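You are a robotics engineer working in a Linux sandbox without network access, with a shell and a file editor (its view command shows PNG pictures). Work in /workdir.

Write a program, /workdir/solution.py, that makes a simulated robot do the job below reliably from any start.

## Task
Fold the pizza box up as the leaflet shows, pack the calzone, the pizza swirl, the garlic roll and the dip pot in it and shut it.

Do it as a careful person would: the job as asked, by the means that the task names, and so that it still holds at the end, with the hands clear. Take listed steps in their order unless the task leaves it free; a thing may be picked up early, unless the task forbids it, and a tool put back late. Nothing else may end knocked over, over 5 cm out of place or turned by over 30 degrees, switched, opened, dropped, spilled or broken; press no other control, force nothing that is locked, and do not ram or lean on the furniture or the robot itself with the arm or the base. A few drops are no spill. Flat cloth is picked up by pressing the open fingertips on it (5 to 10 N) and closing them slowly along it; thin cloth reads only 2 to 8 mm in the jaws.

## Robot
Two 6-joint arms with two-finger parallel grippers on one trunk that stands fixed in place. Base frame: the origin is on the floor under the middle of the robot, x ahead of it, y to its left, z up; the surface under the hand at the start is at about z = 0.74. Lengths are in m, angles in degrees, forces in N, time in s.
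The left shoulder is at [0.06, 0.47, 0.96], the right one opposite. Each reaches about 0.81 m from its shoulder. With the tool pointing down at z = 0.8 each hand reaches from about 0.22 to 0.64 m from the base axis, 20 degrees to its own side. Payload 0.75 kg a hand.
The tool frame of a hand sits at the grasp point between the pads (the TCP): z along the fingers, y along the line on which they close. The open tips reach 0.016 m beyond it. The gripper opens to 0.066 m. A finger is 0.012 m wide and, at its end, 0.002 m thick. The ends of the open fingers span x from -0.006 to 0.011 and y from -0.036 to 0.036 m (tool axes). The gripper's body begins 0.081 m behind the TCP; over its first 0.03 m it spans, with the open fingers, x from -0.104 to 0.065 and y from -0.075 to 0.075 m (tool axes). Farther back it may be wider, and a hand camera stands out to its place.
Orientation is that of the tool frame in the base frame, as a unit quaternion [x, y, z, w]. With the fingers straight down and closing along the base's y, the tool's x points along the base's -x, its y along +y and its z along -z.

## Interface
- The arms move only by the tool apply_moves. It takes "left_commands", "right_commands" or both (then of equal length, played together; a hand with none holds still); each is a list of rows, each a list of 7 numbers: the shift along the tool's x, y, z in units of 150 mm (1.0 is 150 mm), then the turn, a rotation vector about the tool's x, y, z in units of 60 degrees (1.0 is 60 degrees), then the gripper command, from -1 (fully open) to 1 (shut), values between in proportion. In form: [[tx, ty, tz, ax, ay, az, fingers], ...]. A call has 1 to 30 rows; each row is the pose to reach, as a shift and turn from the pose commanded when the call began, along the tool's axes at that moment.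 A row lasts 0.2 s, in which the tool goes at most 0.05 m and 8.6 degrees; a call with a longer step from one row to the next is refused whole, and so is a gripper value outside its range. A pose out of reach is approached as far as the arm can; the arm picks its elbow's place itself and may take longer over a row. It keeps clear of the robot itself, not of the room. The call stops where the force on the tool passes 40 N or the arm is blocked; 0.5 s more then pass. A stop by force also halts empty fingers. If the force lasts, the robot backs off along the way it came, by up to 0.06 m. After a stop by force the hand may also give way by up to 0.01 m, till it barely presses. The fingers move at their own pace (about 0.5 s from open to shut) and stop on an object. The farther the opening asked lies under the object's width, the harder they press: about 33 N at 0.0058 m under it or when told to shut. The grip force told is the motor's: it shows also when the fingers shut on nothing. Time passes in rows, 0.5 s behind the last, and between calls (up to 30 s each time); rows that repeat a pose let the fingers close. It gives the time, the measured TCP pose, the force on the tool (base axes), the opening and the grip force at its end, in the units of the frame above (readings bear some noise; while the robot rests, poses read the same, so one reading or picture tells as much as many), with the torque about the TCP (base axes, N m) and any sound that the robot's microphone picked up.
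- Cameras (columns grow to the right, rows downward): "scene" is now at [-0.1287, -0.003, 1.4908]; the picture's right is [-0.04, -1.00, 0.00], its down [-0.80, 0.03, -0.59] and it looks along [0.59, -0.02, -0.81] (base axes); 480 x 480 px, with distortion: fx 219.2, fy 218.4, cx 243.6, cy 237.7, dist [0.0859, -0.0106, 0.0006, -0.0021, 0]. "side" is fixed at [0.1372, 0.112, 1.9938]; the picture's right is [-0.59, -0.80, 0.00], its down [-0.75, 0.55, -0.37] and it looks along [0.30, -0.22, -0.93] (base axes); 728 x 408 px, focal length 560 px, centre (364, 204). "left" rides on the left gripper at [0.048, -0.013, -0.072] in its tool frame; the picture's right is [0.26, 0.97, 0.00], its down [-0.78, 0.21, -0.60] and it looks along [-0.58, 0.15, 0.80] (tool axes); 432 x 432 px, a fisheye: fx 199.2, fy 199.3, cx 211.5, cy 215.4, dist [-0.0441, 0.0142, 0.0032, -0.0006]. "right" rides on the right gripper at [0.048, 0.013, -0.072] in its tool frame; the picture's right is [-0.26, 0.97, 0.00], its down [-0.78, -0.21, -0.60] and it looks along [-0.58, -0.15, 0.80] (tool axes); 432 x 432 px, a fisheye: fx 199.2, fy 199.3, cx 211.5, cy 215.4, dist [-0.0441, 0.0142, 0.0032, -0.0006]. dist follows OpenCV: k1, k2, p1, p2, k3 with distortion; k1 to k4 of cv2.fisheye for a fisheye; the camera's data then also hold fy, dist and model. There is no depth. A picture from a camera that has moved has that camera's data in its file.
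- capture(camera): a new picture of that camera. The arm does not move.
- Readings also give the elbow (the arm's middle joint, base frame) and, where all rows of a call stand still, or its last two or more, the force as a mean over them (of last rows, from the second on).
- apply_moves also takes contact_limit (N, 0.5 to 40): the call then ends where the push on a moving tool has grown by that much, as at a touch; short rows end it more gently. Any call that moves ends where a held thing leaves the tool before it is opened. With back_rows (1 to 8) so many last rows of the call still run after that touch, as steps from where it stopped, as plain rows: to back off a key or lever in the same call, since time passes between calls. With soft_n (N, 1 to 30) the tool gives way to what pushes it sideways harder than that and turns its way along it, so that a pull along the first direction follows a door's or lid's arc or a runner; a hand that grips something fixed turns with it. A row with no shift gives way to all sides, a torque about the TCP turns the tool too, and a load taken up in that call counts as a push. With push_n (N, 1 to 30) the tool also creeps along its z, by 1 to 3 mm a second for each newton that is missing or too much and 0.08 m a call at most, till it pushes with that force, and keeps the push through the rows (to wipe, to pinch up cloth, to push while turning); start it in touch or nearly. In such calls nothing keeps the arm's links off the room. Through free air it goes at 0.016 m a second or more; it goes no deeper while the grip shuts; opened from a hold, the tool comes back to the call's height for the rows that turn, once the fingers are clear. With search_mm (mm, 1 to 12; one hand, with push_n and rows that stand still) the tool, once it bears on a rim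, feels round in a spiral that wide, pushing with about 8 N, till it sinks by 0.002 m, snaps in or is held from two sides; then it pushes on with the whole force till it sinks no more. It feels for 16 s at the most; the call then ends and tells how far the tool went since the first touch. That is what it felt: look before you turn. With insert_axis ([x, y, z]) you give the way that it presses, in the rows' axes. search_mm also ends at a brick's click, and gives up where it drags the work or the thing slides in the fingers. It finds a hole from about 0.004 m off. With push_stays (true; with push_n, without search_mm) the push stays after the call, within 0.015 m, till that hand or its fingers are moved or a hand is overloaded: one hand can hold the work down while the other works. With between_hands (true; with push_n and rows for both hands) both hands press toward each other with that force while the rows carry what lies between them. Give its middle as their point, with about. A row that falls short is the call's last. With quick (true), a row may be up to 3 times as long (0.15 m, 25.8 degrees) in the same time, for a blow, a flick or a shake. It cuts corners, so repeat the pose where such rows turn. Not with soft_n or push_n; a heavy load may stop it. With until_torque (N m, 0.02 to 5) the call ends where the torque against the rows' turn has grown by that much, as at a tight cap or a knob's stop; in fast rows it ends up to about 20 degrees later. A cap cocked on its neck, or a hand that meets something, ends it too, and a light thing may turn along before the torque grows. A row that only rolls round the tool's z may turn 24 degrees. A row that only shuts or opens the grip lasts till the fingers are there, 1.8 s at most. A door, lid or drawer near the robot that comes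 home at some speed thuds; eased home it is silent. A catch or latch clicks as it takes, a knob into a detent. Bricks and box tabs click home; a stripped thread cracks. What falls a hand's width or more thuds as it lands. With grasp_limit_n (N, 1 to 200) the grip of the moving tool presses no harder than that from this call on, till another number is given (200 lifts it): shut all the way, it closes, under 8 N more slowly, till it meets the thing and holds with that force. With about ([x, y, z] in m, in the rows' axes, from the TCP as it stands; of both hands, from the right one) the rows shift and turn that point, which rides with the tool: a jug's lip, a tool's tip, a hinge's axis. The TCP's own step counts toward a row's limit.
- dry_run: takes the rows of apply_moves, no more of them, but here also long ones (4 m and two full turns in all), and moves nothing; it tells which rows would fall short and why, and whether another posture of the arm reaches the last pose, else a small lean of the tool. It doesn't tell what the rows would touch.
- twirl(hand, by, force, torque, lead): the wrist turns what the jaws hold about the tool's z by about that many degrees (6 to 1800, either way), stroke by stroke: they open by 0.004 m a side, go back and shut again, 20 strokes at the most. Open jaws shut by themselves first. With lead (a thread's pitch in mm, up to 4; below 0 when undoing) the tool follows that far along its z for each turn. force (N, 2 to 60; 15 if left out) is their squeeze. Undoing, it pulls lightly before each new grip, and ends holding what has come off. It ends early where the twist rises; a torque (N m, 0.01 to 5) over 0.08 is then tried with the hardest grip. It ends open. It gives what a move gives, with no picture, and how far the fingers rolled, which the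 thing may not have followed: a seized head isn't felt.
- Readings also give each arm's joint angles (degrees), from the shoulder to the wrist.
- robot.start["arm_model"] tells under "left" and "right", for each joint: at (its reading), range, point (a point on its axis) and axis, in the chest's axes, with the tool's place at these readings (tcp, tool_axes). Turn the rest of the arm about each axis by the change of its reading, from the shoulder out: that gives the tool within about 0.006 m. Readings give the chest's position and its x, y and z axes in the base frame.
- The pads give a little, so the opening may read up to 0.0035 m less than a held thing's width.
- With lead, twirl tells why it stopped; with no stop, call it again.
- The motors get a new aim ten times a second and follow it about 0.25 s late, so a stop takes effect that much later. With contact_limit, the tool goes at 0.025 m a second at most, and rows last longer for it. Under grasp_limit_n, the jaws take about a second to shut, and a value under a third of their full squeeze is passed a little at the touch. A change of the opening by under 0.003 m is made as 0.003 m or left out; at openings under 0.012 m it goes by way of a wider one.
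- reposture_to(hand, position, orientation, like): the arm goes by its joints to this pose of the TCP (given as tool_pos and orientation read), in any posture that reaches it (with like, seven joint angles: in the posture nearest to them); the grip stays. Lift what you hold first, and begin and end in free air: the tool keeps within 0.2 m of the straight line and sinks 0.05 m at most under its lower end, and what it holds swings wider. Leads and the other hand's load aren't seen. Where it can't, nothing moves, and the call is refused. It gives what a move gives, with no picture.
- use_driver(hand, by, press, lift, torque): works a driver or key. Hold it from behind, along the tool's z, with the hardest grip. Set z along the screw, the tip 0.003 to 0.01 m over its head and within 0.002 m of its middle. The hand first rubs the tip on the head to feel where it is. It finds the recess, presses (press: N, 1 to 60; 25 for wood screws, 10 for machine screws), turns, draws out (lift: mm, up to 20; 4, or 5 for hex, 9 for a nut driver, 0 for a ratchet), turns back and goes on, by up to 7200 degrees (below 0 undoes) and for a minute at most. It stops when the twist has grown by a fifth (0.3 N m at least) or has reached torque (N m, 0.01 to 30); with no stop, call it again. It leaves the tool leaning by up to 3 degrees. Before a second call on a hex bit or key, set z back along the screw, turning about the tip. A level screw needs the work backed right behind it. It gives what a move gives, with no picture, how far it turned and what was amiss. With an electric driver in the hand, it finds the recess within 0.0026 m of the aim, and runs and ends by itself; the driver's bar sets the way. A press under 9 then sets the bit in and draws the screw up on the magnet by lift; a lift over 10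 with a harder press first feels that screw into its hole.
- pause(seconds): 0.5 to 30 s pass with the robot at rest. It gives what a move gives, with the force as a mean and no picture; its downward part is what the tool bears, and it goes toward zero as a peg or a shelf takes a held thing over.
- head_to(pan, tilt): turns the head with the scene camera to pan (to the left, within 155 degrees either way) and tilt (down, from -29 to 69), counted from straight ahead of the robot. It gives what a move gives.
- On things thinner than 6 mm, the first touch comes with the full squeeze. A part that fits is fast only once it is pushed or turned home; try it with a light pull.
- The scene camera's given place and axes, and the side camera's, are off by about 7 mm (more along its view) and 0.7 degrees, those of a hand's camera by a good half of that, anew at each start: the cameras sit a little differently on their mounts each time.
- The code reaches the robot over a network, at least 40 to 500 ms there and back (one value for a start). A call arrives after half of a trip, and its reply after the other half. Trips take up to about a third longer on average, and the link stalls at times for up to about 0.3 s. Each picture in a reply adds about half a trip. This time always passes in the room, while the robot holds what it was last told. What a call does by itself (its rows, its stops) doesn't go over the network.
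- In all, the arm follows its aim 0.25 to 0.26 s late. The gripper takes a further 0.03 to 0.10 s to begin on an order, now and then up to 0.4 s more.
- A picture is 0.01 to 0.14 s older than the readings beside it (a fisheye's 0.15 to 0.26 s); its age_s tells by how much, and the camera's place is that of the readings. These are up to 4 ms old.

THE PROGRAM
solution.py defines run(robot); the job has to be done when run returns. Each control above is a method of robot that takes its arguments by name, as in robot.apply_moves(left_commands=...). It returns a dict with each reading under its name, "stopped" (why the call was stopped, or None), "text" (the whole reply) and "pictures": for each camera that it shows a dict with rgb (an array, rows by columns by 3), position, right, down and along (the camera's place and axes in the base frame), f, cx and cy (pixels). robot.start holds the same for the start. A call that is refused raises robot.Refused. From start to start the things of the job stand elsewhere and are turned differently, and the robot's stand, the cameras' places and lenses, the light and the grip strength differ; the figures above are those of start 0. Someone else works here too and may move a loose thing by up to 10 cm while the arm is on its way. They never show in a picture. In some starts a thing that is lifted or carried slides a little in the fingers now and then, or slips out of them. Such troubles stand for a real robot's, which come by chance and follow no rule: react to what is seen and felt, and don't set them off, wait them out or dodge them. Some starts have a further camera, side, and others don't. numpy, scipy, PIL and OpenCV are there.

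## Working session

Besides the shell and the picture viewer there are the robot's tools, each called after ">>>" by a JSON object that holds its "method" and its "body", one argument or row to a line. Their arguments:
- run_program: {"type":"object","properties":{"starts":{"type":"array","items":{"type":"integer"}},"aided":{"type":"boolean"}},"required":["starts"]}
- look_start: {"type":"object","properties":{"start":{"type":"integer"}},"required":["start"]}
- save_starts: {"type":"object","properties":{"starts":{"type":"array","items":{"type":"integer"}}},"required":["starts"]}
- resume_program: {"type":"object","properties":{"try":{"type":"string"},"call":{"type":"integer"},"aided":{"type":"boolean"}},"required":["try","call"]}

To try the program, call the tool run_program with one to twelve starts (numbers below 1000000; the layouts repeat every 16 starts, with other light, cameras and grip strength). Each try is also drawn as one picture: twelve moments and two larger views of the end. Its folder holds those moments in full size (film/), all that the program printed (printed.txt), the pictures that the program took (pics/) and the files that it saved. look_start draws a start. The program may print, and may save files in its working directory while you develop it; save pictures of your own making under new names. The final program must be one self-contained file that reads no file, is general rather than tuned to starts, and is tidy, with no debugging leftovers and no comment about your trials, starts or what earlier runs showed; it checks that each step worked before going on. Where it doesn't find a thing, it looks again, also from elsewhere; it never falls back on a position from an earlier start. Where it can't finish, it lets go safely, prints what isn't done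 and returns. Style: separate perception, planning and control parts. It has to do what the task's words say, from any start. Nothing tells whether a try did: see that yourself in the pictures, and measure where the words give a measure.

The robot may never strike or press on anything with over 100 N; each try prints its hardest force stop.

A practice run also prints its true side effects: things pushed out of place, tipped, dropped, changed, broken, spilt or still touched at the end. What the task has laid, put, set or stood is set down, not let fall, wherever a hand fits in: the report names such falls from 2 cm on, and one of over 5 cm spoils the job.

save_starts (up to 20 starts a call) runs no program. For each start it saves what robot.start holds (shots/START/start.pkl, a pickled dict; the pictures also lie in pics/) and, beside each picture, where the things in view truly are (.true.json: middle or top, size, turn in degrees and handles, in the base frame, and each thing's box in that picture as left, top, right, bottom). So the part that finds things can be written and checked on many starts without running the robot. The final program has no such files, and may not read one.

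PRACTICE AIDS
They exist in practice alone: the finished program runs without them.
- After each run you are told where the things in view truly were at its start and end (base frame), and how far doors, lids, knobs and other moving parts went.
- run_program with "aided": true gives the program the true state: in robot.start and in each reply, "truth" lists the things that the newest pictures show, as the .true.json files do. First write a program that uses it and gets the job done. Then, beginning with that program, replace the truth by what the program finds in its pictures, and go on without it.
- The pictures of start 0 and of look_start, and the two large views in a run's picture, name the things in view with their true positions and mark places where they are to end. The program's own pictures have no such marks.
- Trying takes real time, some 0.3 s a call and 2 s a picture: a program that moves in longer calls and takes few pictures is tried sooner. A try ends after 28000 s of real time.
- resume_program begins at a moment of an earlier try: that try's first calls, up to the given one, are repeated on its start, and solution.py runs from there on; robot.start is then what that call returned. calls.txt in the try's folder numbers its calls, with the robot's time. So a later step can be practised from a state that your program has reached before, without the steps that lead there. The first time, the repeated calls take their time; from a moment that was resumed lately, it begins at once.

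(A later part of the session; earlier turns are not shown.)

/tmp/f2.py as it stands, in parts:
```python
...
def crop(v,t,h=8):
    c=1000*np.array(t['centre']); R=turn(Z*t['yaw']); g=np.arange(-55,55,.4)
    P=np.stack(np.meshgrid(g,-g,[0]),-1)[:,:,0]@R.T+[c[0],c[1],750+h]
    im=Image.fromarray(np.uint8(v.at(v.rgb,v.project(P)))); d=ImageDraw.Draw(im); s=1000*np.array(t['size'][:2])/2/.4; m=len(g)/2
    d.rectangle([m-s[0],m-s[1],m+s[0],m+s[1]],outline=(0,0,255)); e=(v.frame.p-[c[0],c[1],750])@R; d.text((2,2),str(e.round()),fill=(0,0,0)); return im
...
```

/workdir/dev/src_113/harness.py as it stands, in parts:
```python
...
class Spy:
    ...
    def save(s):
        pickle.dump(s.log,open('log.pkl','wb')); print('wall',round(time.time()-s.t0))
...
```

>>> {"method": "run_program", "body": {
  "starts": [204,205,206,207,208,209,210,211,212,213,214,215]
}}

```text
start 204: the program ran to its end; ended at 1804 s after 995 calls; force stops 0; side effects: none; picture: runs/113_start204/film.png
truly, at the start (base frame, m): pizza box middle [0.434, -0.255, 0.741], turned 166.0 degrees; calzone middle [0.354, 0.08, 0.762], turned -82.0 degrees; pizza box inside top [0.434, -0.257, 0.743], turned 166.0 degrees; pizza swirl middle [0.434, 0.082, 0.76], turned -48.0 degrees; garlic roll middle [0.514, 0.085, 0.762], turned -88.0 degrees; dip pot middle [0.592, 0.087, 0.762], turned -78.0 degrees; pizza box right side middle [0.322, -0.227, 0.741], turned to 0.0 degrees (shut 90.0, open 0.0); cooling board middle [0.474, 0.083, 0.745], turned -88.0 degrees; pizza box right front ear middle [0.352, -0.109, 0.741], turned to -0.0 degrees (shut 90.0, open 0.0); pizza box right back ear middle [0.293, -0.344, 0.741], turned to 0.0 degrees (shut 90.0, open 0.0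); pizza box front wall middle [0.464, -0.138, 0.741], turned to -0.0 degrees (shut 90.0, open 0.0); folded class t-shirt middle [0.476, 0.273, 0.791], turned -90.0 degrees; pizza box back wall middle [0.405, -0.373, 0.741], turned to -0.0 degrees (shut 90.0, open 0.0); pizza box wall top middle [0.47, -0.112, 0.741], turned to -0.0 degrees (shut 90.0, open 0.0); pizza box inner wall middle [0.477, -0.086, 0.741], turned to 0.0 degrees (shut 90.0, open 0.0); folded class t-shirt middle [0.478, 0.28, 0.771], turned -89.0 degrees
truly, at the end (base frame, m): pizza box middle [0.326, -0.107, 0.741], turned -172.0 degrees; calzone middle [0.287, -0.089, 0.755], turned -71.0 degrees; pizza box inside top [0.327, -0.109, 0.743], turned -172.0 degrees; pizza swirl middle [0.359, -0.064, 0.753], turned -74.0 degrees; garlic roll middle [0.368, -0.132, 0.755], turned -115.0 degrees; dip pot middle [0.304, -0.16, 0.755], turned -104.0 degrees; folded class t-shirt middle [0.476, 0.273, 0.791], turned -90.0 degrees; folded class t-shirt middle [0.478, 0.28, 0.771], turned -89.0 degrees; folded class t-shirt middle [0.466, 0.274, 0.75], turned -91.0 degrees; pizza box back wall middle [0.34, -0.204, 0.766], turned to 87.7 degrees (shut 90.0, open 0.0); pizza box left back ear middle [0.404, -0.19, 0.766], turned to 89.4 degrees (shut 90.0, open 0.0); pizza box lid middle [0.327, -0.114, 0.788], turned to 93.1 degrees (shut 90.0, open 0.0)
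truly, parts that move: pizza box right side turns from 90 (shut) to 0 (open) degrees: 0 at the start, 0 to 151.9 on the way, 89.7 at the end; pizza box right front ear turns from 90 (shut) to 0 (open) degrees: -0 at the start, -43.4 to 161.9 on the way, 89.6 at the end; pizza box right back ear turns from 90 (shut) to 0 (open) degrees: 0 at the start, -43.9 to 160.7 on the way, 89.4 at the end; pizza box front wall turns from 90 (shut) to 0 (open) degrees: -0 at the start, -1 to 90.6 on the way, 89.4 at the end; pizza box back wall turns from 90 (shut) to 0 (open) degrees: -0 at the start, -0.7 to 90.5 on the way, 87.7 at the end; pizza box wall top turns from 90 (shut) to 0 (open) degrees: -0 at the start, -0.1 to 98.3 on the way, 93.8 at the end; pizza box inner wall turns from 90 (shut) to 0 (open) degrees: 0 at the start, 0 to 109.1 on the way, 85.3 at the end; pizza box left side turns from 90 (shut) to 0 (open) degrees: 0 at the start, 0 to 148.1 on the way, 89.6 at the end
The box is folded, packed and shut.

start 205: the program ran to its end; ended at 1962 s after 1078 calls; force stops 0; side effects: none; picture: runs/113_start205/film.png
truly, at the start (base frame, m): pizza box middle [0.322, -0.173, 0.741], turned 175.0 degrees; calzone middle [0.228, 0.151, 0.762], turned -81.0 degrees; pizza box inside top [0.322, -0.175, 0.743], turned 175.0 degrees; pizza swirl middle [0.307, 0.155, 0.76], turned -47.0 degrees; garlic roll middle [0.387, 0.16, 0.762], turned -87.0 degrees; dip pot middle [0.465, 0.165, 0.762], turned -77.0 degrees; cooling board middle [0.347, 0.158, 0.745], turned -87.0 degrees; folded class t-shirt middle [0.376, 0.373, 0.791], turned -90.0 degrees; folded class t-shirt middle [0.378, 0.38, 0.771], turned -89.0 degrees;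 folded class t-shirt middle [0.366, 0.374, 0.75], turned -91.0 degrees; pizza box inner wall middle [0.338, 0.001, 0.741], turned to 0.0 degrees (shut 90.0, open 0.0); pizza box wall top middle [0.336, -0.025, 0.741], turned to -0.0 degrees (shut 90.0, open 0.0); pizza box front wall middle [0.333, -0.053, 0.741], turned to -0.0 degrees (shut 90.0, open 0.0); pizza box left side middle [0.437, -0.184, 0.741], turned to 0.0 degrees (shut 90.0, open 0.0); pizza box right side middle [0.207, -0.162, 0.741], turned to 0.0 degrees (shut 90.0, open 0.0); pizza box left front ear middle [0.448, -0.062, 0.741], turned to -0.0 degrees (shut 90.0, open 0.0)
truly, at the end (base frame, m): pizza box middle [0.351, -0.056, 0.741], turned -174.0 degrees; calzone middle [0.307, -0.034, 0.755], turned -71.0 degrees; pizza box inside top [0.351, -0.058, 0.743], turned -174.0 degrees; pizza swirl middle [0.381, -0.014, 0.753], turned -69.0 degrees; garlic roll middle [0.388, -0.079, 0.755], turned -128.0 degrees; dip pot middle [0.328, -0.108, 0.755], turned -123.0 degrees; folded class t-shirt middle [0.376, 0.373, 0.791], turned -90.0 degrees; folded class t-shirt middle [0.378, 0.38, 0.771], turned -89.0 degrees; folded class t-shirt middle [0.366, 0.374, 0.75], turned -91.0 degrees; pizza box right back ear middle [0.297, -0.155, 0.766], turned to 90.0 degrees (shut 90.0, open 0.0); pizza box back wall middle [0.361, -0.153, 0.766], turned to 88.1 degrees (shut 90.0, open 0.0); pizza box leaflet middle [0.603, -0.211, 0.873], turned -89.0 degrees; cooling board middle [0.347, 0.158, 0.745], turned -87.0 degrees; pizza box left back ear middle [0.425, -0.142, 0.766], turned to 90.0 degrees (shut 90.0, open 0.0)
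truly, parts that move: pizza box inner wall turns from 90 (shut) to 0 (open) degrees: 0 at the start, 0 to 109.4 on the way, 88.6 at the end; pizza box wall top turns from 90 (shut) to 0 (open) degrees: -0 at the start, -0.1 to 98.4 on the way, 90.6 at the end; pizza box front wall turns from 90 (shut) to 0 (open) degrees: -0 at the start, -0.2 to 90.6 on the way, 89.4 at the end; pizza box left side turns from 90 (shut) to 0 (open) degrees: 0 at the start, 0 to 151.6 on the way, 89.7 at the end; pizza box right side turns from 90 (shut) to 0 (open) degrees: 0 at the start, 0 to 158.2 on the way, 89.2 at the end; pizza box left front ear turns from 90 (shut) to 0 (open) degrees: -0 at the start, -41.9 to 161.9 on the way, 89.6 at the end; pizza box right front ear turns from 90 (shut) to 0 (open) degrees: -0 at the start, -65.3 to 162.1 on the way, 89.6 at the end; pizza box lid flap turns from 90 (shut) to 0 (open) degrees: 0 at the start, -40.3 to 132.6 on the way, 87.8 at the end
The box is folded, packed and shut.

start 206: the program ran to its end; ended at 2782 s after 1262 calls; force stops 0; side effects: none; picture: runs/113_start206/film.png
truly, at the start (base frame, m): pizza box middle [0.445, -0.104, 0.741], turned 144.0 degrees; calzone middle [0.39, 0.231, 0.762], turned -84.0 degrees; pizza box inside top [0.444, -0.105, 0.743], turned 144.0 degrees; pizza swirl middle [0.47, 0.231, 0.76], turned -50.0 degrees; garlic roll middle [0.55, 0.231, 0.762], turned -90.0 degrees; dip pot middle [0.628, 0.231, 0.762], turned -80.0 degrees; pizza box right back ear middle [0.282, -0.134, 0.741], turned to 0.0 degrees (shut 90.0, open 0.0); pizza box right side middle [0.351, -0.037, 0.741], turned to 0.0 degrees (shut 90.0, open 0.0); pizza box back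 wall middle [0.375, -0.202, 0.741], turned to -0.0 degrees (shut 90.0, open 0.0); cooling board middle [0.51, 0.231, 0.745], turned -90.0 degrees; pizza box right front ear middle [0.423, 0.063, 0.741], turned to -0.0 degrees (shut 90.0, open 0.0); pizza box right lid wing middle [0.22, -0.237, 0.741], turned to 0.0 degrees (shut 90.0, open 0.0); pizza box lid middle [0.308, -0.296, 0.741], turned to -0.0 degrees (shut 90.0, open 0.0); pizza box left back ear middle [0.469, -0.269, 0.741], turned to 0.0 degrees (shut 90.0, open 0.0); pizza box front wall middle [0.516, -0.006, 0.741], turned to -0.0 degrees (shut 90.0, open 0.0); pizza box left side middle [0.539, -0.171, 0.741], turned to 0.0 degrees (shut 90.0, open 0.0)
truly, at the end (base frame, m): pizza box middle [0.383, -0.016, 0.741], turned -177.0 degrees; calzone middle [0.342, 0.02, 0.755], turned -87.0 degrees; pizza box inside top [0.383, -0.017, 0.743], turned -177.0 degrees; pizza swirl middle [0.418, 0.024, 0.753], turned -92.0 degrees; garlic roll middle [0.423, -0.047, 0.755], turned -136.0 degrees; dip pot middle [0.357, -0.07, 0.755], turned -130.0 degrees; folded class t-shirt middle [0.526, 0.423, 0.791], turned -90.0 degrees; folded class t-shirt middle [0.528, 0.43, 0.771], turned -89.0 degrees; folded class t-shirt middle [0.516, 0.424, 0.75], turned -91.0 degrees; cooling board middle [0.51, 0.231, 0.745], turned -90.0 degrees
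truly, parts that move: pizza box right back ear turns from 90 (shut) to 0 (open) degrees: 0 at the start, -60.3 to 160.6 on the way, 90.3 at the end; pizza box right side turns from 90 (shut) to 0 (open) degrees: 0 at the start, 0 to 156.5 on the way, 89.2 at the end; pizza box back wall turns from 90 (shut) to 0 (open) degrees: -0 at the start, -1.8 to 90.5 on the way, 88.4 at the end; pizza box right front ear turns from 90 (shut) to 0 (open) degrees: -0 at the start, -59.8 to 162 on the way, 89.6 at the end; pizza box right lid wing turns from 90 (shut) to 0 (open) degrees: 0 at the start, 0 to 147.2 on the way, 87.7 at the end; pizza box lid turns from 90 (shut) to 0 (open) degrees: -0 at the start, -0.7 to 92.1 on the way, 92 at the end; pizza box left back ear turns from 90 (shut) to 0 (open) degrees: 0 at the start, -20.2 to 162.2 on the way, 90.3 at the end; pizza box front wall turns from 90 (shut) to 0 (open) degrees: -0 at the start, -0.6 to 90.9 on the way, 89.4 at the end
The box is folded, packed and shut.

start 207: the program ran to its end; ended at 1985 s after 1057 calls; force stops 0; side effects: none; picture: runs/113_start207/film.png
truly, at the start (base frame, m): pizza box middle [0.323, -0.243, 0.741], turned -180.0 degrees; calzone middle [0.253, 0.069, 0.762], turned -89.0 degrees; pizza box inside top [0.323, -0.244, 0.743], turned -180.0 degrees; pizza swirl middle [0.333, 0.062, 0.76], turned -55.0 degrees; garlic roll middle [0.412, 0.056, 0.762], turned -95.0 degrees; dip pot middle [0.49, 0.05, 0.762], turned -85.0 degrees; pizza box left side middle [0.438, -0.242, 0.741], turned to 0.0 degrees (shut 90.0, open 0.0); cooling board middle [0.372, 0.059, 0.745], turned -95.0 degrees; folded class t-shirt middle [0.376, 0.273,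 0.791], turned -90.0 degrees; pizza box left back ear middle [0.439, -0.363, 0.741], turned to 0.0 degrees (shut 90.0, open 0.0); pizza box back wall middle [0.323, -0.363, 0.741], turned to -0.0 degrees (shut 90.0, open 0.0); folded class t-shirt middle [0.378, 0.28, 0.771], turned -89.0 degrees; pizza box left front ear middle [0.438, -0.12, 0.741], turned to -0.0 degrees (shut 90.0, open 0.0); pizza box front wall middle [0.322, -0.122, 0.741], turned to -0.0 degrees (shut 90.0, open 0.0); pizza box leaflet middle [0.636, -0.286, 0.873], turned -105.0 degrees; folded class t-shirt middle [0.366, 0.274, 0.75], turned -91.0 degrees
truly, at the end (base frame, m): pizza box middle [0.322, -0.118, 0.741], turned -177.0 degrees; calzone middle [0.282, -0.098, 0.755], turned -84.0 degrees; pizza box inside top [0.322, -0.12, 0.743], turned -177.0 degrees; pizza swirl middle [0.356, -0.079, 0.753], turned -77.0 degrees; garlic roll middle [0.36, -0.153, 0.755], turned -117.0 degrees; dip pot middle [0.294, -0.17, 0.755], turned -114.0 degrees; folded class t-shirt middle [0.376, 0.273, 0.791], turned -90.0 degrees; folded class t-shirt middle [0.378, 0.28, 0.771], turned -89.0 degrees; folded class t-shirt middle [0.366, 0.274, 0.75], turned -91.0 degrees; pizza box back wall middle [0.326, -0.215, 0.766], turned to 87.4 degrees (shut 90.0, open 0.0); pizza box right back ear middle [0.261, -0.214, 0.766], turned to 89.4 degrees (shut 90.0, open 0.0); pizza box left back ear middle [0.391, -0.208, 0.766], turned to 89.4 degrees (shut 90.0, open 0.0); pizza box leaflet middle [0.636, -0.286, 0.873], turned -105.0 degrees; pizza box lid middle [0.322, -0.125, 0.79], turned to 92.3 degrees (shut 90.0, open 0.0)
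truly, parts that move: pizza box left side turns from 90 (shut) to 0 (open) degrees: 0 at the start, 0 to 152 on the way, 89.5 at the end; pizza box left back ear turns from 90 (shut) to 0 (open) degrees: 0 at the start, -44.3 to 162.5 on the way, 89.4 at the end; pizza box back wall turns from 90 (shut) to 0 (open) degrees: -0 at the start, -0.8 to 90.5 on the way, 87.4 at the end; pizza box left front ear turns from 90 (shut) to 0 (open) degrees: -0 at the start, -43.8 to 163.3 on the way, 89.6 at the end; pizza box front wall turns from 90 (shut) to 0 (open) degrees: -0 at the start, -0.9 to 90.6 on the way, 89.4 at the end; pizza box wall top turns from 90 (shut) to 0 (open) degrees: -0 at the start, -0.1 to 98 on the way, 90.3 at the end; pizza box right side turns from 90 (shut) to 0 (open) degrees: 0 at the start, 0 to 142.6 on the way, 89.2 at the end; pizza box inner wall turns from 90 (shut) to 0 (open) degrees: 0 at the start, 0 to 104.7 on the way, 88.8 at the end
The box is folded, packed and shut.

start 208: the program ran to its end; ended at 1897 s after 1090 calls; force stops 0; side effects: none; picture: runs/113_start208/film.png
truly, at the start (base frame, m): pizza box middle [0.423, -0.202, 0.741], turned -170.0 degrees; calzone middle [0.406, 0.088, 0.762], turned -84.0 degrees; pizza box inside top [0.424, -0.204, 0.743], turned -170.0 degrees; pizza swirl middle [0.486, 0.088, 0.76], turned -50.0 degrees; garlic roll middle [0.566, 0.088, 0.762], turned -90.0 degrees; dip pot middle [0.644, 0.089, 0.762], turned -80.0 degrees; pizza box right front ear middle [0.289, -0.101, 0.741], turned to -0.0 degrees (shut 90.0, open 0.0); pizza box right side middle [0.309, -0.221, 0.741], turned to 0.0 degrees (shut 90.0, open 0.0); pizza box front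 wall middle [0.403, -0.083, 0.741], turned to -0.0 degrees (shut 90.0, open 0.0); pizza box wall top middle [0.399, -0.056, 0.741], turned to -0.0 degrees (shut 90.0, open 0.0); pizza box inner wall middle [0.394, -0.03, 0.741], turned to 0.0 degrees (shut 90.0, open 0.0); pizza box right back ear middle [0.33, -0.34, 0.741], turned to 0.0 degrees (shut 90.0, open 0.0); pizza box left front ear middle [0.517, -0.062, 0.741], turned to -0.0 degrees (shut 90.0, open 0.0); pizza box back wall middle [0.444, -0.321, 0.741], turned to -0.0 degrees (shut 90.0, open 0.0); pizza box left side middle [0.538, -0.183, 0.741], turned to 0.0 degrees (shut 90.0, open 0.0); pizza box left back ear middle [0.557, -0.302, 0.741], turned to 0.0 degrees (shut 90.0, open 0.0)
truly, at the end (base frame, m): pizza box middle [0.355, -0.088, 0.741], turned -175.0 degrees; calzone middle [0.313, -0.066, 0.755], turned -76.0 degrees; pizza box inside top [0.355, -0.089, 0.743], turned -175.0 degrees; pizza swirl middle [0.386, -0.047, 0.753], turned -84.0 degrees; garlic roll middle [0.391, -0.116, 0.755], turned -123.0 degrees; dip pot middle [0.33, -0.14, 0.755], turned -133.0 degrees; folded class t-shirt middle [0.526, 0.273, 0.791], turned -90.0 degrees; folded class t-shirt middle [0.528, 0.28, 0.771], turned -89.0 degrees; pizza box back wall middle [0.363, -0.184, 0.766], turned to 88.8 degrees (shut 90.0, open 0.0); folded class t-shirt middle [0.516, 0.274, 0.75], turned -91.0 degrees; pizza box left back ear middle [0.427, -0.175, 0.766], turned to 90.0 degrees (shut 90.0, open 0.0)
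truly, parts that move: pizza box right front ear turns from 90 (shut) to 0 (open) degrees: -0 at the start, -9.8 to 161.8 on the way, 89.6 at the end; pizza box right side turns from 90 (shut) to 0 (open) degrees: 0 at the start, 0 to 140.7 on the way, 89.2 at the end; pizza box front wall turns from 90 (shut) to 0 (open) degrees: -0 at the start, -2.6 to 90.7 on the way, 89.4 at the end; pizza box wall top turns from 90 (shut) to 0 (open) degrees: -0 at the start, -0.2 to 98.5 on the way, 87.6 at the end; pizza box inner wall turns from 90 (shut) to 0 (open) degrees: 0 at the start, 0 to 109.8 on the way, 91.5 at the end; pizza box right back ear turns from 90 (shut) to 0 (open) degrees: 0 at the start, -10.1 to 166.2 on the way, 90.8 at the end; pizza box left front ear turns from 90 (shut) to 0 (open) degrees: -0 at the start, -33.2 to 162.6 on the way, 89.6 at the end; pizza box back wall turns from 90 (shut) to 0 (open) degrees: -0 at the start, -1.1 to 90.5 on the way, 88.8 at the end
The box is folded, packed and shut.

start 209: the program ran to its end; ended at 1881 s after 958 calls; force stops 0; side effects: none; picture: runs/113_start209/film.png
truly, at the start (base frame, m): pizza box middle [0.437, -0.193, 0.741], turned 173.0 degrees; calzone middle [0.313, 0.108, 0.762], turned -78.0 degrees; pizza box inside top [0.437, -0.194, 0.743], turned 173.0 degrees; pizza swirl middle [0.392, 0.116, 0.76], turned -44.0 degrees; garlic roll middle [0.472, 0.125, 0.762], turned -84.0 degrees; dip pot middle [0.549, 0.134, 0.762], turned -74.0 degrees; cooling board middle [0.432, 0.121, 0.745], turned -84.0 degrees; folded class t-shirt middle [0.426, 0.323, 0.791], turned -90.0 degrees; pizza box right side middle [0.322, -0.179, 0.741], turned to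 0.0 degrees (shut 90.0, open 0.0); pizza box right front ear middle [0.338, -0.057, 0.741], turned to -0.0 degrees (shut 90.0, open 0.0); folded class t-shirt middle [0.428, 0.33, 0.771], turned -89.0 degrees; pizza box inner wall middle [0.459, -0.019, 0.741], turned to 0.0 degrees (shut 90.0, open 0.0); folded class t-shirt middle [0.416, 0.324, 0.75], turned -91.0 degrees; pizza box wall top middle [0.455, -0.046, 0.741], turned to -0.0 degrees (shut 90.0, open 0.0); pizza box front wall middle [0.452, -0.073, 0.741], turned to -0.0 degrees (shut 90.0, open 0.0); pizza box right back ear middle [0.308, -0.298, 0.741], turned to 0.0 degrees (shut 90.0, open 0.0)
truly, at the end (base frame, m): pizza box middle [0.354, -0.078, 0.741], turned -170.0 degrees; calzone middle [0.313, -0.056, 0.755], turned -74.0 degrees; pizza box inside top [0.354, -0.079, 0.743], turned -170.0 degrees; pizza swirl middle [0.381, -0.033, 0.753], turned -67.0 degrees; garlic roll middle [0.393, -0.098, 0.755], turned -109.0 degrees; dip pot middle [0.333, -0.133, 0.755], turned -119.0 degrees; folded class t-shirt middle [0.426, 0.323, 0.791], turned -90.0 degrees; folded class t-shirt middle [0.428, 0.33, 0.771], turned -89.0 degrees; folded class t-shirt middle [0.416, 0.324, 0.75], turned -91.0 degrees; pizza box right back ear middle [0.307, -0.18, 0.766], turned to 90.8 degrees (shut 90.0, open 0.0); pizza box back wall middle [0.371, -0.173, 0.766], turned to 88.2 degrees (shut 90.0, open 0.0); pizza box left back ear middle [0.434, -0.157, 0.766], turned to 90.9 degrees (shut 90.0, open 0.0)
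truly, parts that move: pizza box right side turns from 90 (shut) to 0 (open) degrees: 0 at the start, 0 to 154.1 on the way, 89.2 at the end; pizza box right front ear turns from 90 (shut) to 0 (open) degrees: -0 at the start, -51.2 to 162.3 on the way, 89.6 at the end; pizza box inner wall turns from 90 (shut) to 0 (open) degrees: 0 at the start, 0 to 109.1 on the way, 96.9 at the end; pizza box wall top turns from 90 (shut) to 0 (open) degrees: -0 at the start, -0.1 to 98.6 on the way, 82.1 at the end; pizza box front wall turns from 90 (shut) to 0 (open) degrees: -0 at the start, -3 to 91.2 on the way, 89.5 at the end; pizza box right back ear turns from 90 (shut) to 0 (open) degrees: 0 at the start, -51.7 to 164.7 on the way, 90.8 at the end; pizza box back wall turns from 90 (shut) to 0 (open) degrees: -0 at the start, -1.3 to 90.5 on the way, 88.2 at the end; pizza box lid flap turns from 90 (shut) to 0 (open) degrees: 0 at the start, -39.1 to 126.1 on the way, 87.5 at the end
The box is folded, packed and shut.

start 210: the program ran to its end; ended at 1753 s after 990 calls; force stops 0; side effects: none; picture: runs/113_start210/film.png
truly, at the start (base frame, m): pizza box middle [0.405, -0.221, 0.741], turned -179.0 degrees; calzone middle [0.265, 0.125, 0.762], turned -87.0 degrees; pizza box inside top [0.405, -0.222, 0.743], turned -179.0 degrees; pizza swirl middle [0.345, 0.121, 0.76], turned -53.0 degrees; garlic roll middle [0.425, 0.118, 0.762], turned -93.0 degrees; dip pot middle [0.503, 0.114, 0.762], turned -83.0 degrees; pizza box right front ear middle [0.287, -0.101, 0.741], turned to -0.0 degrees (shut 90.0, open 0.0); pizza box front wall middle [0.402, -0.1, 0.741], turned to -0.0 degrees (shut 90.0, open 0.0); pizza box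 wall top middle [0.402, -0.073, 0.741], turned to -0.0 degrees (shut 90.0, open 0.0); pizza box inner wall middle [0.401, -0.046, 0.741], turned to 0.0 degrees (shut 90.0, open 0.0); pizza box right side middle [0.29, -0.224, 0.741], turned to 0.0 degrees (shut 90.0, open 0.0); cooling board middle [0.385, 0.119, 0.745], turned -93.0 degrees; pizza box left front ear middle [0.518, -0.095, 0.741], turned to -0.0 degrees (shut 90.0, open 0.0); pizza box left side middle [0.521, -0.218, 0.741], turned to 0.0 degrees (shut 90.0, open 0.0); pizza box right back ear middle [0.293, -0.344, 0.741], turned to 0.0 degrees (shut 90.0, open 0.0); folded class t-shirt middle [0.426, 0.323, 0.791], turned -90.0 degrees
truly, at the end (base frame, m): pizza box middle [0.337, -0.084, 0.741], turned -177.0 degrees; calzone middle [0.298, -0.062, 0.755], turned -74.0 degrees; pizza box inside top [0.337, -0.086, 0.743], turned -177.0 degrees; pizza swirl middle [0.369, -0.042, 0.753], turned -81.0 degrees; garlic roll middle [0.373, -0.109, 0.755], turned -134.0 degrees; dip pot middle [0.31, -0.134, 0.755], turned -115.0 degrees; folded class t-shirt middle [0.426, 0.323, 0.791], turned -90.0 degrees; folded class t-shirt middle [0.428, 0.33, 0.771], turned -89.0 degrees; folded class t-shirt middle [0.416, 0.324, 0.75], turned -91.0 degrees; pizza box back wall middle [0.343, -0.182, 0.766], turned to 88.2 degrees (shut 90.0, open 0.0); pizza box left back ear middle [0.407, -0.174, 0.766], turned to 89.5 degrees (shut 90.0, open 0.0)
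truly, parts that move: pizza box right front ear turns from 90 (shut) to 0 (open) degrees: -0 at the start, -67.7 to 162.5 on the way, 89.6 at the end; pizza box front wall turns from 90 (shut) to 0 (open) degrees: -0 at the start, -1.1 to 90.6 on the way, 89.4 at the end; pizza box wall top turns from 90 (shut) to 0 (open) degrees: -0 at the start, -0.1 to 98.3 on the way, 84.5 at the end; pizza box inner wall turns from 90 (shut) to 0 (open) degrees: 0 at the start, 0 to 109.6 on the way, 94.6 at the end; pizza box right side turns from 90 (shut) to 0 (open) degrees: 0 at the start, 0 to 159 on the way, 89.4 at the end; pizza box left front ear turns from 90 (shut) to 0 (open) degrees: -0 at the start, -27.8 to 157.8 on the way, 89.6 at the end; pizza box left side turns from 90 (shut) to 0 (open) degrees: 0 at the start, 0 to 147.9 on the way, 89.5 at the end; pizza box right back ear turns from 90 (shut) to 0 (open) degrees: 0 at the start, -68.2 to 159.8 on the way, 89.5 at the end
The box is folded, packed and shut.

start 211: the program ran to its end; ended at 2031 s after 1067 calls; force stops 0; side effects: none; picture: runs/113_start211/film.png
truly, at the start (base frame, m): pizza box middle [0.374, -0.164, 0.741], turned 170.0 degrees; calzone middle [0.332, 0.126, 0.762], turned -81.0 degrees; pizza box inside top [0.374, -0.165, 0.743], turned 170.0 degrees; pizza swirl middle [0.412, 0.131, 0.76], turned -47.0 degrees; garlic roll middle [0.492, 0.135, 0.762], turned -87.0 degrees; dip pot middle [0.57, 0.139, 0.762], turned -77.0 degrees; folded class t-shirt middle [0.426, 0.323, 0.791], turned -90.0 degrees; folded class t-shirt middle [0.428, 0.33, 0.771], turned -89.0 degrees; folded class t-shirt middle [0.416, 0.324, 0.75], turned -91.0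 degrees; pizza box right front ear middle [0.281, -0.024, 0.741], turned to -0.0 degrees (shut 90.0, open 0.0); pizza box right side middle [0.26, -0.144, 0.741], turned to 0.0 degrees (shut 90.0, open 0.0); cooling board middle [0.452, 0.133, 0.745], turned -87.0 degrees; pizza box front wall middle [0.395, -0.045, 0.741], turned to -0.0 degrees (shut 90.0, open 0.0); pizza box wall top middle [0.399, -0.018, 0.741], turned to -0.0 degrees (shut 90.0, open 0.0); pizza box inner wall middle [0.404, 0.009, 0.741], turned to 0.0 degrees (shut 90.0, open 0.0); pizza box right back ear middle [0.24, -0.263, 0.741], turned to 0.0 degrees (shut 90.0, open 0.0)
truly, at the end (base frame, m): pizza box middle [0.334, -0.074, 0.741], turned -177.0 degrees; calzone middle [0.293, -0.049, 0.755], turned -85.0 degrees; pizza box inside top [0.334, -0.076, 0.743], turned -177.0 degrees; pizza swirl middle [0.367, -0.033, 0.753], turned -80.0 degrees; garlic roll middle [0.371, -0.103, 0.755], turned -121.0 degrees; dip pot middle [0.307, -0.126, 0.755], turned -115.0 degrees; folded class t-shirt middle [0.426, 0.323, 0.791], turned -90.0 degrees; folded class t-shirt middle [0.428, 0.33, 0.771], turned -89.0 degrees; folded class t-shirt middle [0.416, 0.324, 0.75], turned -91.0 degrees; pizza box back wall middle [0.34, -0.171, 0.766], turned to 89.5 degrees (shut 90.0, open 0.0); pizza box right back ear middle [0.275, -0.171, 0.766], turned to 90.7 degrees (shut 90.0, open 0.0); pizza box left back ear middle [0.404, -0.163, 0.765], turned to 90.0 degrees (shut 90.0, open 0.0)
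truly, parts that move: pizza box right front ear turns from 90 (shut) to 0 (open) degrees: -0 at the start, -68.8 to 161.3 on the way, 89.6 at the end; pizza box right side turns from 90 (shut) to 0 (open) degrees: 0 at the start, 0 to 159.3 on the way, 89.3 at the end; pizza box front wall turns from 90 (shut) to 0 (open) degrees: -0 at the start, -2.3 to 90.7 on the way, 89.4 at the end; pizza box wall top turns from 90 (shut) to 0 (open) degrees: -0 at the start, -0.2 to 98.1 on the way, 83.1 at the end; pizza box inner wall turns from 90 (shut) to 0 (open) degrees: 0 at the start, 0 to 109.2 on the way, 95.9 at the end; pizza box right back ear turns from 90 (shut) to 0 (open) degrees: 0 at the start, -69.3 to 163.7 on the way, 90.7 at the end; pizza box left front ear turns from 90 (shut) to 0 (open) degrees: -0 at the start, -70.7 to 162.9 on the way, 89.6 at the end; pizza box lid flap turns from 90 (shut) to 0 (open) degrees: 0 at the start, -39.9 to 129 on the way, 88.8 at the end
The box is folded, packed and shut.

start 212: the program ran to its end; ended at 2243 s after 1150 calls; force stops 0; side effects: none; picture: runs/113_start212/film.png
truly, at the start (base frame, m): pizza box middle [0.343, -0.15, 0.741], turned 168.0 degrees; calzone middle [0.36, 0.154, 0.762], turned -87.0 degrees; pizza box inside top [0.342, -0.152, 0.743], turned 168.0 degrees; pizza swirl middle [0.44, 0.15, 0.76], turned -53.0 degrees; garlic roll middle [0.52, 0.145, 0.762], turned -93.0 degrees; dip pot middle [0.598, 0.141, 0.762], turned -83.0 degrees; cooling board middle [0.48, 0.147, 0.745], turned -93.0 degrees; pizza box right side middle [0.23, -0.126, 0.741], turned to 0.0 degrees (shut 90.0, open 0.0); pizza box front wall middle [0.368, -0.032,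 0.741], turned to -0.0 degrees (shut 90.0, open 0.0); folded class t-shirt middle [0.426, 0.373, 0.791], turned -90.0 degrees; pizza box inner wall middle [0.38, 0.021, 0.741], turned to 0.0 degrees (shut 90.0, open 0.0); pizza box back wall middle [0.317, -0.268, 0.741], turned to -0.0 degrees (shut 90.0, open 0.0); pizza box left side middle [0.456, -0.175, 0.741], turned to 0.0 degrees (shut 90.0, open 0.0); pizza box wall top middle [0.374, -0.006, 0.741], turned to -0.0 degrees (shut 90.0, open 0.0); pizza box right front ear middle [0.256, -0.006, 0.741], turned to -0.0 degrees (shut 90.0, open 0.0); folded class t-shirt middle [0.428, 0.38, 0.771], turned -89.0 degrees
truly, at the end (base frame, m): pizza box middle [0.349, -0.06, 0.741], turned -174.0 degrees; calzone middle [0.307, -0.037, 0.755], turned -84.0 degrees; pizza box inside top [0.349, -0.062, 0.743], turned -174.0 degrees; pizza swirl middle [0.379, -0.016, 0.753], turned -88.0 degrees; garlic roll middle [0.386, -0.084, 0.755], turned -129.0 degrees; dip pot middle [0.321, -0.113, 0.755], turned -120.0 degrees; folded class t-shirt middle [0.426, 0.373, 0.791], turned -90.0 degrees; folded class t-shirt middle [0.428, 0.38, 0.771], turned -89.0 degrees; folded class t-shirt middle [0.416, 0.374, 0.75], turned -91.0 degrees; pizza box right back ear middle [0.294, -0.159, 0.766], turned to 89.4 degrees (shut 90.0, open 0.0); pizza box back wall middle [0.359, -0.157, 0.766], turned to 87.4 degrees (shut 90.0, open 0.0); pizza box left back ear middle [0.423, -0.147, 0.766], turned to 89.4 degrees (shut 90.0, open 0.0)
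truly, parts that move: pizza box right side turns from 90 (shut) to 0 (open) degrees: 0 at the start, 0 to 160.1 on the way, 89.4 at the end; pizza box front wall turns from 90 (shut) to 0 (open) degrees: -0 at the start, -0.9 to 90.6 on the way, 89.4 at the end; pizza box inner wall turns from 90 (shut) to 0 (open) degrees: 0 at the start, -0.1 to 109.6 on the way, 87.6 at the end; pizza box back wall turns from 90 (shut) to 0 (open) degrees: -0 at the start, -0.9 to 90.5 on the way, 87.4 at the end; pizza box left side turns from 90 (shut) to 0 (open) degrees: 0 at the start, 0 to 149.8 on the way, 89.5 at the end; pizza box wall top turns from 90 (shut) to 0 (open) degrees: -0 at the start, -0.1 to 98.3 on the way, 91.6 at the end; pizza box right front ear turns from 90 (shut) to 0 (open) degrees: -0 at the start, -71.2 to 161.8 on the way, 89.6 at the end; pizza box right back ear turns from 90 (shut) to 0 (open) degrees: 0 at the start, -71.7 to 160.7 on the way, 89.4 at the end
The box is folded, packed and shut.

start 213: the program ran to its end; ended at 2091 s after 1017 calls; force stops 0; side effects: none; picture: runs/113_start213/film.png
truly, at the start (base frame, m): pizza box middle [0.423, -0.162, 0.741], turned 179.0 degrees; calzone middle [0.254, 0.104, 0.762], turned -80.0 degrees; pizza box inside top [0.423, -0.163, 0.743], turned 179.0 degrees; pizza swirl middle [0.334, 0.11, 0.76], turned -46.0 degrees; garlic roll middle [0.414, 0.116, 0.762], turned -86.0 degrees; dip pot middle [0.492, 0.122, 0.762], turned -76.0 degrees; cooling board middle [0.374, 0.113, 0.745], turned -86.0 degrees; folded class t-shirt middle [0.426, 0.323, 0.791], turned -90.0 degrees; folded class t-shirt middle [0.428, 0.33, 0.771], turned -89.0 degrees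; folded class t-shirt middle [0.416, 0.324, 0.75], turned -91.0 degrees; pizza box inner wall middle [0.425, 0.013, 0.741], turned to 0.0 degrees (shut 90.0, open 0.0); pizza box wall top middle [0.425, -0.014, 0.741], turned to -0.0 degrees (shut 90.0, open 0.0); pizza box right side middle [0.307, -0.16, 0.741], turned to 0.0 degrees (shut 90.0, open 0.0); pizza box front wall middle [0.424, -0.041, 0.741], turned to -0.0 degrees (shut 90.0, open 0.0); pizza box right front ear middle [0.309, -0.038, 0.741], turned to -0.0 degrees (shut 90.0, open 0.0); pizza box left front ear middle [0.54, -0.041, 0.741], turned to -0.0 degrees (shut 90.0, open 0.0)
truly, at the end (base frame, m): pizza box middle [0.341, -0.084, 0.741], turned -173.0 degrees; calzone middle [0.299, -0.066, 0.755], turned -82.0 degrees; pizza box inside top [0.341, -0.086, 0.743], turned -173.0 degrees; pizza swirl middle [0.37, -0.039, 0.753], turned -66.0 degrees; garlic roll middle [0.383, -0.114, 0.755], turned -123.0 degrees; dip pot middle [0.317, -0.136, 0.755], turned -108.0 degrees; folded class t-shirt middle [0.426, 0.323, 0.791], turned -90.0 degrees; folded class t-shirt middle [0.428, 0.33, 0.771], turned -89.0 degrees; folded class t-shirt middle [0.416, 0.324, 0.75], turned -91.0 degrees; pizza box right back ear middle [0.288, -0.184, 0.766], turned to 90.4 degrees (shut 90.0, open 0.0); pizza box back wall middle [0.353, -0.181, 0.766], turned to 88.2 degrees (shut 90.0, open 0.0); pizza box left back ear middle [0.416, -0.169, 0.765], turned to 90.0 degrees (shut 90.0, open 0.0)
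truly, parts that move: pizza box inner wall turns from 90 (shut) to 0 (open) degrees: 0 at the start, 0 to 109.6 on the way, 95.4 at the end; pizza box wall top turns from 90 (shut) to 0 (open) degrees: -0 at the start, -0.1 to 98.4 on the way, 83.7 at the end; pizza box right side turns from 90 (shut) to 0 (open) degrees: 0 at the start, 0 to 148.4 on the way, 89.2 at the end; pizza box front wall turns from 90 (shut) to 0 (open) degrees: -0 at the start, -1.5 to 90.7 on the way, 89.4 at the end; pizza box right front ear turns from 90 (shut) to 0 (open) degrees: -0 at the start, -29.2 to 161.8 on the way, 89.6 at the end; pizza box left front ear turns from 90 (shut) to 0 (open) degrees: -0 at the start, -69.9 to 161 on the way, 89.6 at the end; pizza box right back ear turns from 90 (shut) to 0 (open) degrees: 0 at the start, -29.8 to 162.2 on the way, 90.4 at the end; pizza box back wall turns from 90 (shut) to 0 (open) degrees: -0 at the start, -0.9 to 90.5 on the way, 88.2 at the end
The box is folded, packed and shut.

start 214: the program ran to its end; ended at 1801 s after 1003 calls; force stops 0; side effects: none; picture: runs/113_start214/film.png
truly, at the start (base frame, m): pizza box middle [0.443, -0.167, 0.741], turned 169.0 degrees; calzone middle [0.344, 0.174, 0.762], turned -82.0 degrees; pizza box inside top [0.442, -0.169, 0.743], turned 169.0 degrees; pizza swirl middle [0.424, 0.176, 0.76], turned -48.0 degrees; garlic roll middle [0.504, 0.179, 0.762], turned -88.0 degrees; dip pot middle [0.582, 0.182, 0.762], turned -78.0 degrees; pizza box right front ear middle [0.353, -0.024, 0.741], turned to -0.0 degrees (shut 90.0, open 0.0); pizza box right side middle [0.329, -0.144, 0.741], turned to 0.0 degrees (shut 90.0, open 0.0);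 pizza box front wall middle [0.466, -0.049, 0.741], turned to -0.0 degrees (shut 90.0, open 0.0); pizza box right back ear middle [0.306, -0.262, 0.741], turned to 0.0 degrees (shut 90.0, open 0.0); pizza box wall top middle [0.472, -0.022, 0.741], turned to -0.0 degrees (shut 90.0, open 0.0); pizza box inner wall middle [0.477, 0.005, 0.741], turned to 0.0 degrees (shut 90.0, open 0.0); cooling board middle [0.464, 0.178, 0.745], turned -88.0 degrees; pizza box back wall middle [0.419, -0.285, 0.741], turned to -0.0 degrees (shut 90.0, open 0.0); pizza box left front ear middle [0.58, -0.07, 0.741], turned to -0.0 degrees (shut 90.0, open 0.0); pizza box left side middle [0.556, -0.19, 0.741], turned to 0.0 degrees (shut 90.0, open 0.0)
truly, at the end (base frame, m): pizza box middle [0.381, -0.045, 0.741], turned -172.0 degrees; calzone middle [0.339, -0.025, 0.755], turned -81.0 degrees; pizza box inside top [0.381, -0.047, 0.743], turned -172.0 degrees; pizza swirl middle [0.409, 0.0, 0.753], turned -81.0 degrees; garlic roll middle [0.418, -0.068, 0.755], turned -134.0 degrees; dip pot middle [0.355, -0.096, 0.755], turned -116.0 degrees; folded class t-shirt middle [0.526, 0.373, 0.791], turned -90.0 degrees; folded class t-shirt middle [0.528, 0.38, 0.771], turned -89.0 degrees; folded class t-shirt middle [0.516, 0.374, 0.75], turned -91.0 degrees; cooling board middle [0.464, 0.178, 0.745], turned -88.0 degrees; pizza box right back ear middle [0.33, -0.146, 0.766], turned to 90.4 degrees (shut 90.0, open 0.0)
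truly, parts that move: pizza box right front ear turns from 90 (shut) to 0 (open) degrees: -0 at the start, -33.7 to 162.3 on the way, 89.6 at the end; pizza box right side turns from 90 (shut) to 0 (open) degrees: 0 at the start, 0 to 149.5 on the way, 89.2 at the end; pizza box front wall turns from 90 (shut) to 0 (open) degrees: -0 at the start, -1.2 to 90.6 on the way, 89.5 at the end; pizza box right back ear turns from 90 (shut) to 0 (open) degrees: 0 at the start, -34.4 to 162 on the way, 90.4 at the end; pizza box wall top turns from 90 (shut) to 0 (open) degrees: -0 at the start, -0.1 to 97.9 on the way, 81.7 at the end; pizza box inner wall turns from 90 (shut) to 0 (open) degrees: 0 at the start, 0 to 109.3 on the way, 97.3 at the end; pizza box back wall turns from 90 (shut) to 0 (open) degrees: -0 at the start, -0.9 to 90.5 on the way, 88 at the end; pizza box left front ear turns from 90 (shut) to 0 (open) degrees: -0 at the start, -66.3 to 163.3 on the way, 89.6 at the end
The box is folded, packed and shut.

start 215: the program ran to its end; ended at 1963 s after 1055 calls; force stops 0; side effects: none; picture: runs/113_start215/film.png
truly, at the start (base frame, m): pizza box middle [0.42, -0.207, 0.741], turned 151.0 degrees; calzone middle [0.326, 0.101, 0.762], turned -80.0 degrees; pizza box inside top [0.419, -0.208, 0.743], turned 151.0 degrees; pizza swirl middle [0.406, 0.107, 0.76], turned -46.0 degrees; garlic roll middle [0.486, 0.113, 0.762], turned -86.0 degrees; dip pot middle [0.564, 0.119, 0.762], turned -76.0 degrees; pizza box right side middle [0.318, -0.152, 0.741], turned to 0.0 degrees (shut 90.0, open 0.0); pizza box right front ear middle [0.377, -0.044, 0.741], turned to -0.0 degrees (shut 90.0, open 0.0); pizza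 box front wall middle [0.477, -0.101, 0.741], turned to -0.0 degrees (shut 90.0, open 0.0); pizza box right back ear middle [0.261, -0.257, 0.741], turned to 0.0 degrees (shut 90.0, open 0.0); pizza box wall top middle [0.491, -0.077, 0.741], turned to -0.0 degrees (shut 90.0, open 0.0); cooling board middle [0.446, 0.11, 0.745], turned -86.0 degrees; pizza box inner wall middle [0.503, -0.053, 0.741], turned to 0.0 degrees (shut 90.0, open 0.0); pizza box back wall middle [0.362, -0.313, 0.741], turned to -0.0 degrees (shut 90.0, open 0.0); folded class t-shirt middle [0.476, 0.323, 0.791], turned -90.0 degrees; pizza box left side middle [0.521, -0.262, 0.741], turned to 0.0 degrees (shut 90.0, open 0.0)
truly, at the end (base frame, m): pizza box middle [0.348, -0.088, 0.741], turned -170.0 degrees; calzone middle [0.307, -0.069, 0.755], turned -72.0 degrees; pizza box inside top [0.348, -0.09, 0.743], turned -170.0 degrees; pizza swirl middle [0.378, -0.045, 0.753], turned -70.0 degrees; garlic roll middle [0.39, -0.115, 0.755], turned -110.0 degrees; dip pot middle [0.325, -0.143, 0.755], turned -106.0 degrees; folded class t-shirt middle [0.476, 0.323, 0.791], turned -90.0 degrees; folded class t-shirt middle [0.478, 0.33, 0.771], turned -89.0 degrees; folded class t-shirt middle [0.466, 0.324, 0.75], turned -91.0 degrees; pizza box back wall middle [0.364, -0.184, 0.766], turned to 87.7 degrees (shut 90.0, open 0.0); pizza box left back ear middle [0.428, -0.169, 0.766], turned to 89.6 degrees (shut 90.0, open 0.0)
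truly, parts that move: pizza box right side turns from 90 (shut) to 0 (open) degrees: 0 at the start, 0 to 155.5 on the way, 89.3 at the end; pizza box right front ear turns from 90 (shut) to 0 (open) degrees: -0 at the start, -56.6 to 161.7 on the way, 89.6 at the end; pizza box front wall turns from 90 (shut) to 0 (open) degrees: -0 at the start, -1 to 90.7 on the way, 89.4 at the end; pizza box right back ear turns from 90 (shut) to 0 (open) degrees: 0 at the start, -57.1 to 161.5 on the way, 89.6 at the end; pizza box wall top turns from 90 (shut) to 0 (open) degrees: -0 at the start, -0.1 to 98.3 on the way, 90.5 at the end; pizza box inner wall turns from 90 (shut) to 0 (open) degrees: 0 at the start, 0 to 109.4 on the way, 88.7 at the end; pizza box back wall turns from 90 (shut) to 0 (open) degrees: -0 at the start, -1.1 to 90.5 on the way, 87.7 at the end; pizza box left side turns from 90 (shut) to 0 (open) degrees: 0 at the start, 0 to 156.4 on the way, 89.5 at the end
The box is folded, packed and shut.
```

```bash
cd /workdir; ls runs/113_start204/film runs/113_start204; python - <<'E'
from PIL import Image, ImageDraw
import glob
o=Image.new('RGB',(4*330,3*300))
for k,s in enumerate(range(204,216)):
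    f=sorted(glob.glob(f'runs/113_start{s}/pics/*_scene.png'),key=lambda p:int(p.split('/')[-1].split('_')[0]))[-1]
    im=Image.open(f).convert('RGB').crop((160,165,292,285)).resize((330,300),Image.LANCZOS).point(lambda v:min(255,int(v*1.25)))
    ImageDraw.Draw(im).text((4,4),str(s),fill='red'); o.paste(im,(330*(k%4),300*(k//4)))
o.save('/tmp/o.png')
E
for s in $(seq 204 215); do echo -n "$s: $(grep -ci 'left the\|stop' runs/113_start$s/calls.txt) "; done; cut -d' ' -f4- runs/113_start206/calls.txt | sort | uniq -c
```

```text
runs/113_start204:
calls.txt
film
film.png
pics
printed.txt
solution.py

runs/113_start204/film:
00_0s.png
01_48s.png
02_110s.png
03_168s.png
04_269s.png
05_452s.png
06_716s.png
07_886s.png
08_1091s.png
09_1284s.png
10_1582s.png
11_1804s.png
204: 0 205: 0 206: 0 207: 0 208: 0 209: 0 210: 0 211: 0 212: 0 213: 0 214: 0 215: 0     936 apply_moves
    150 capture
      1 head_to
    172 pause
      3 reposture_to
```

View /tmp/o.png

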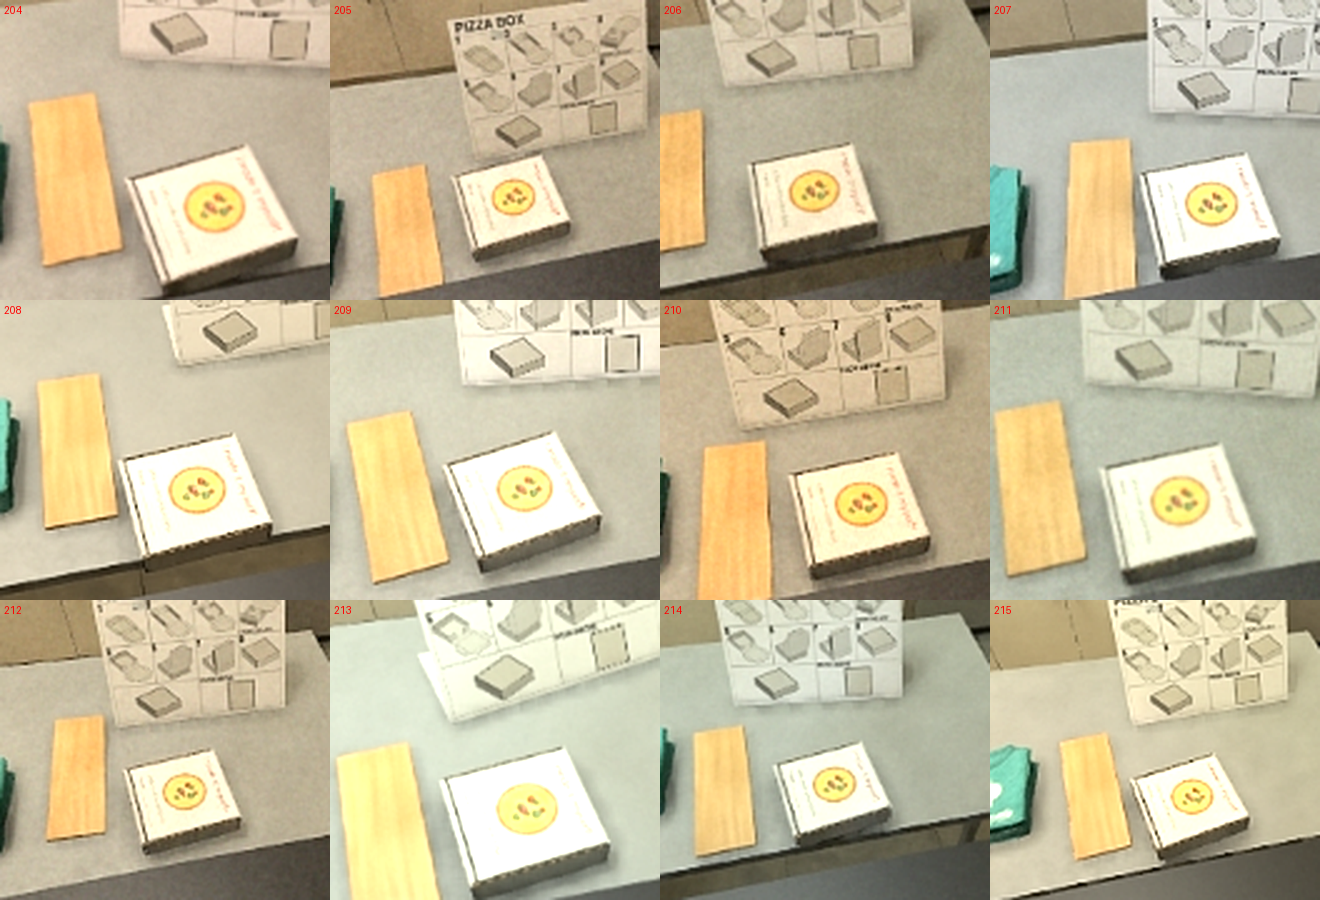

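```bash
cd /workdir && cmp solution.py dev/solution_113.py && echo "identical to validated version"; python3 -m py_compile solution.py && echo compiles; wc -l solution.py; grep -nE "open\(|pickle|imread|imwrite|np\.load|np\.save|truth" solution.py | head
```

```text
identical to validated version
compiles
2585 solution.py
```

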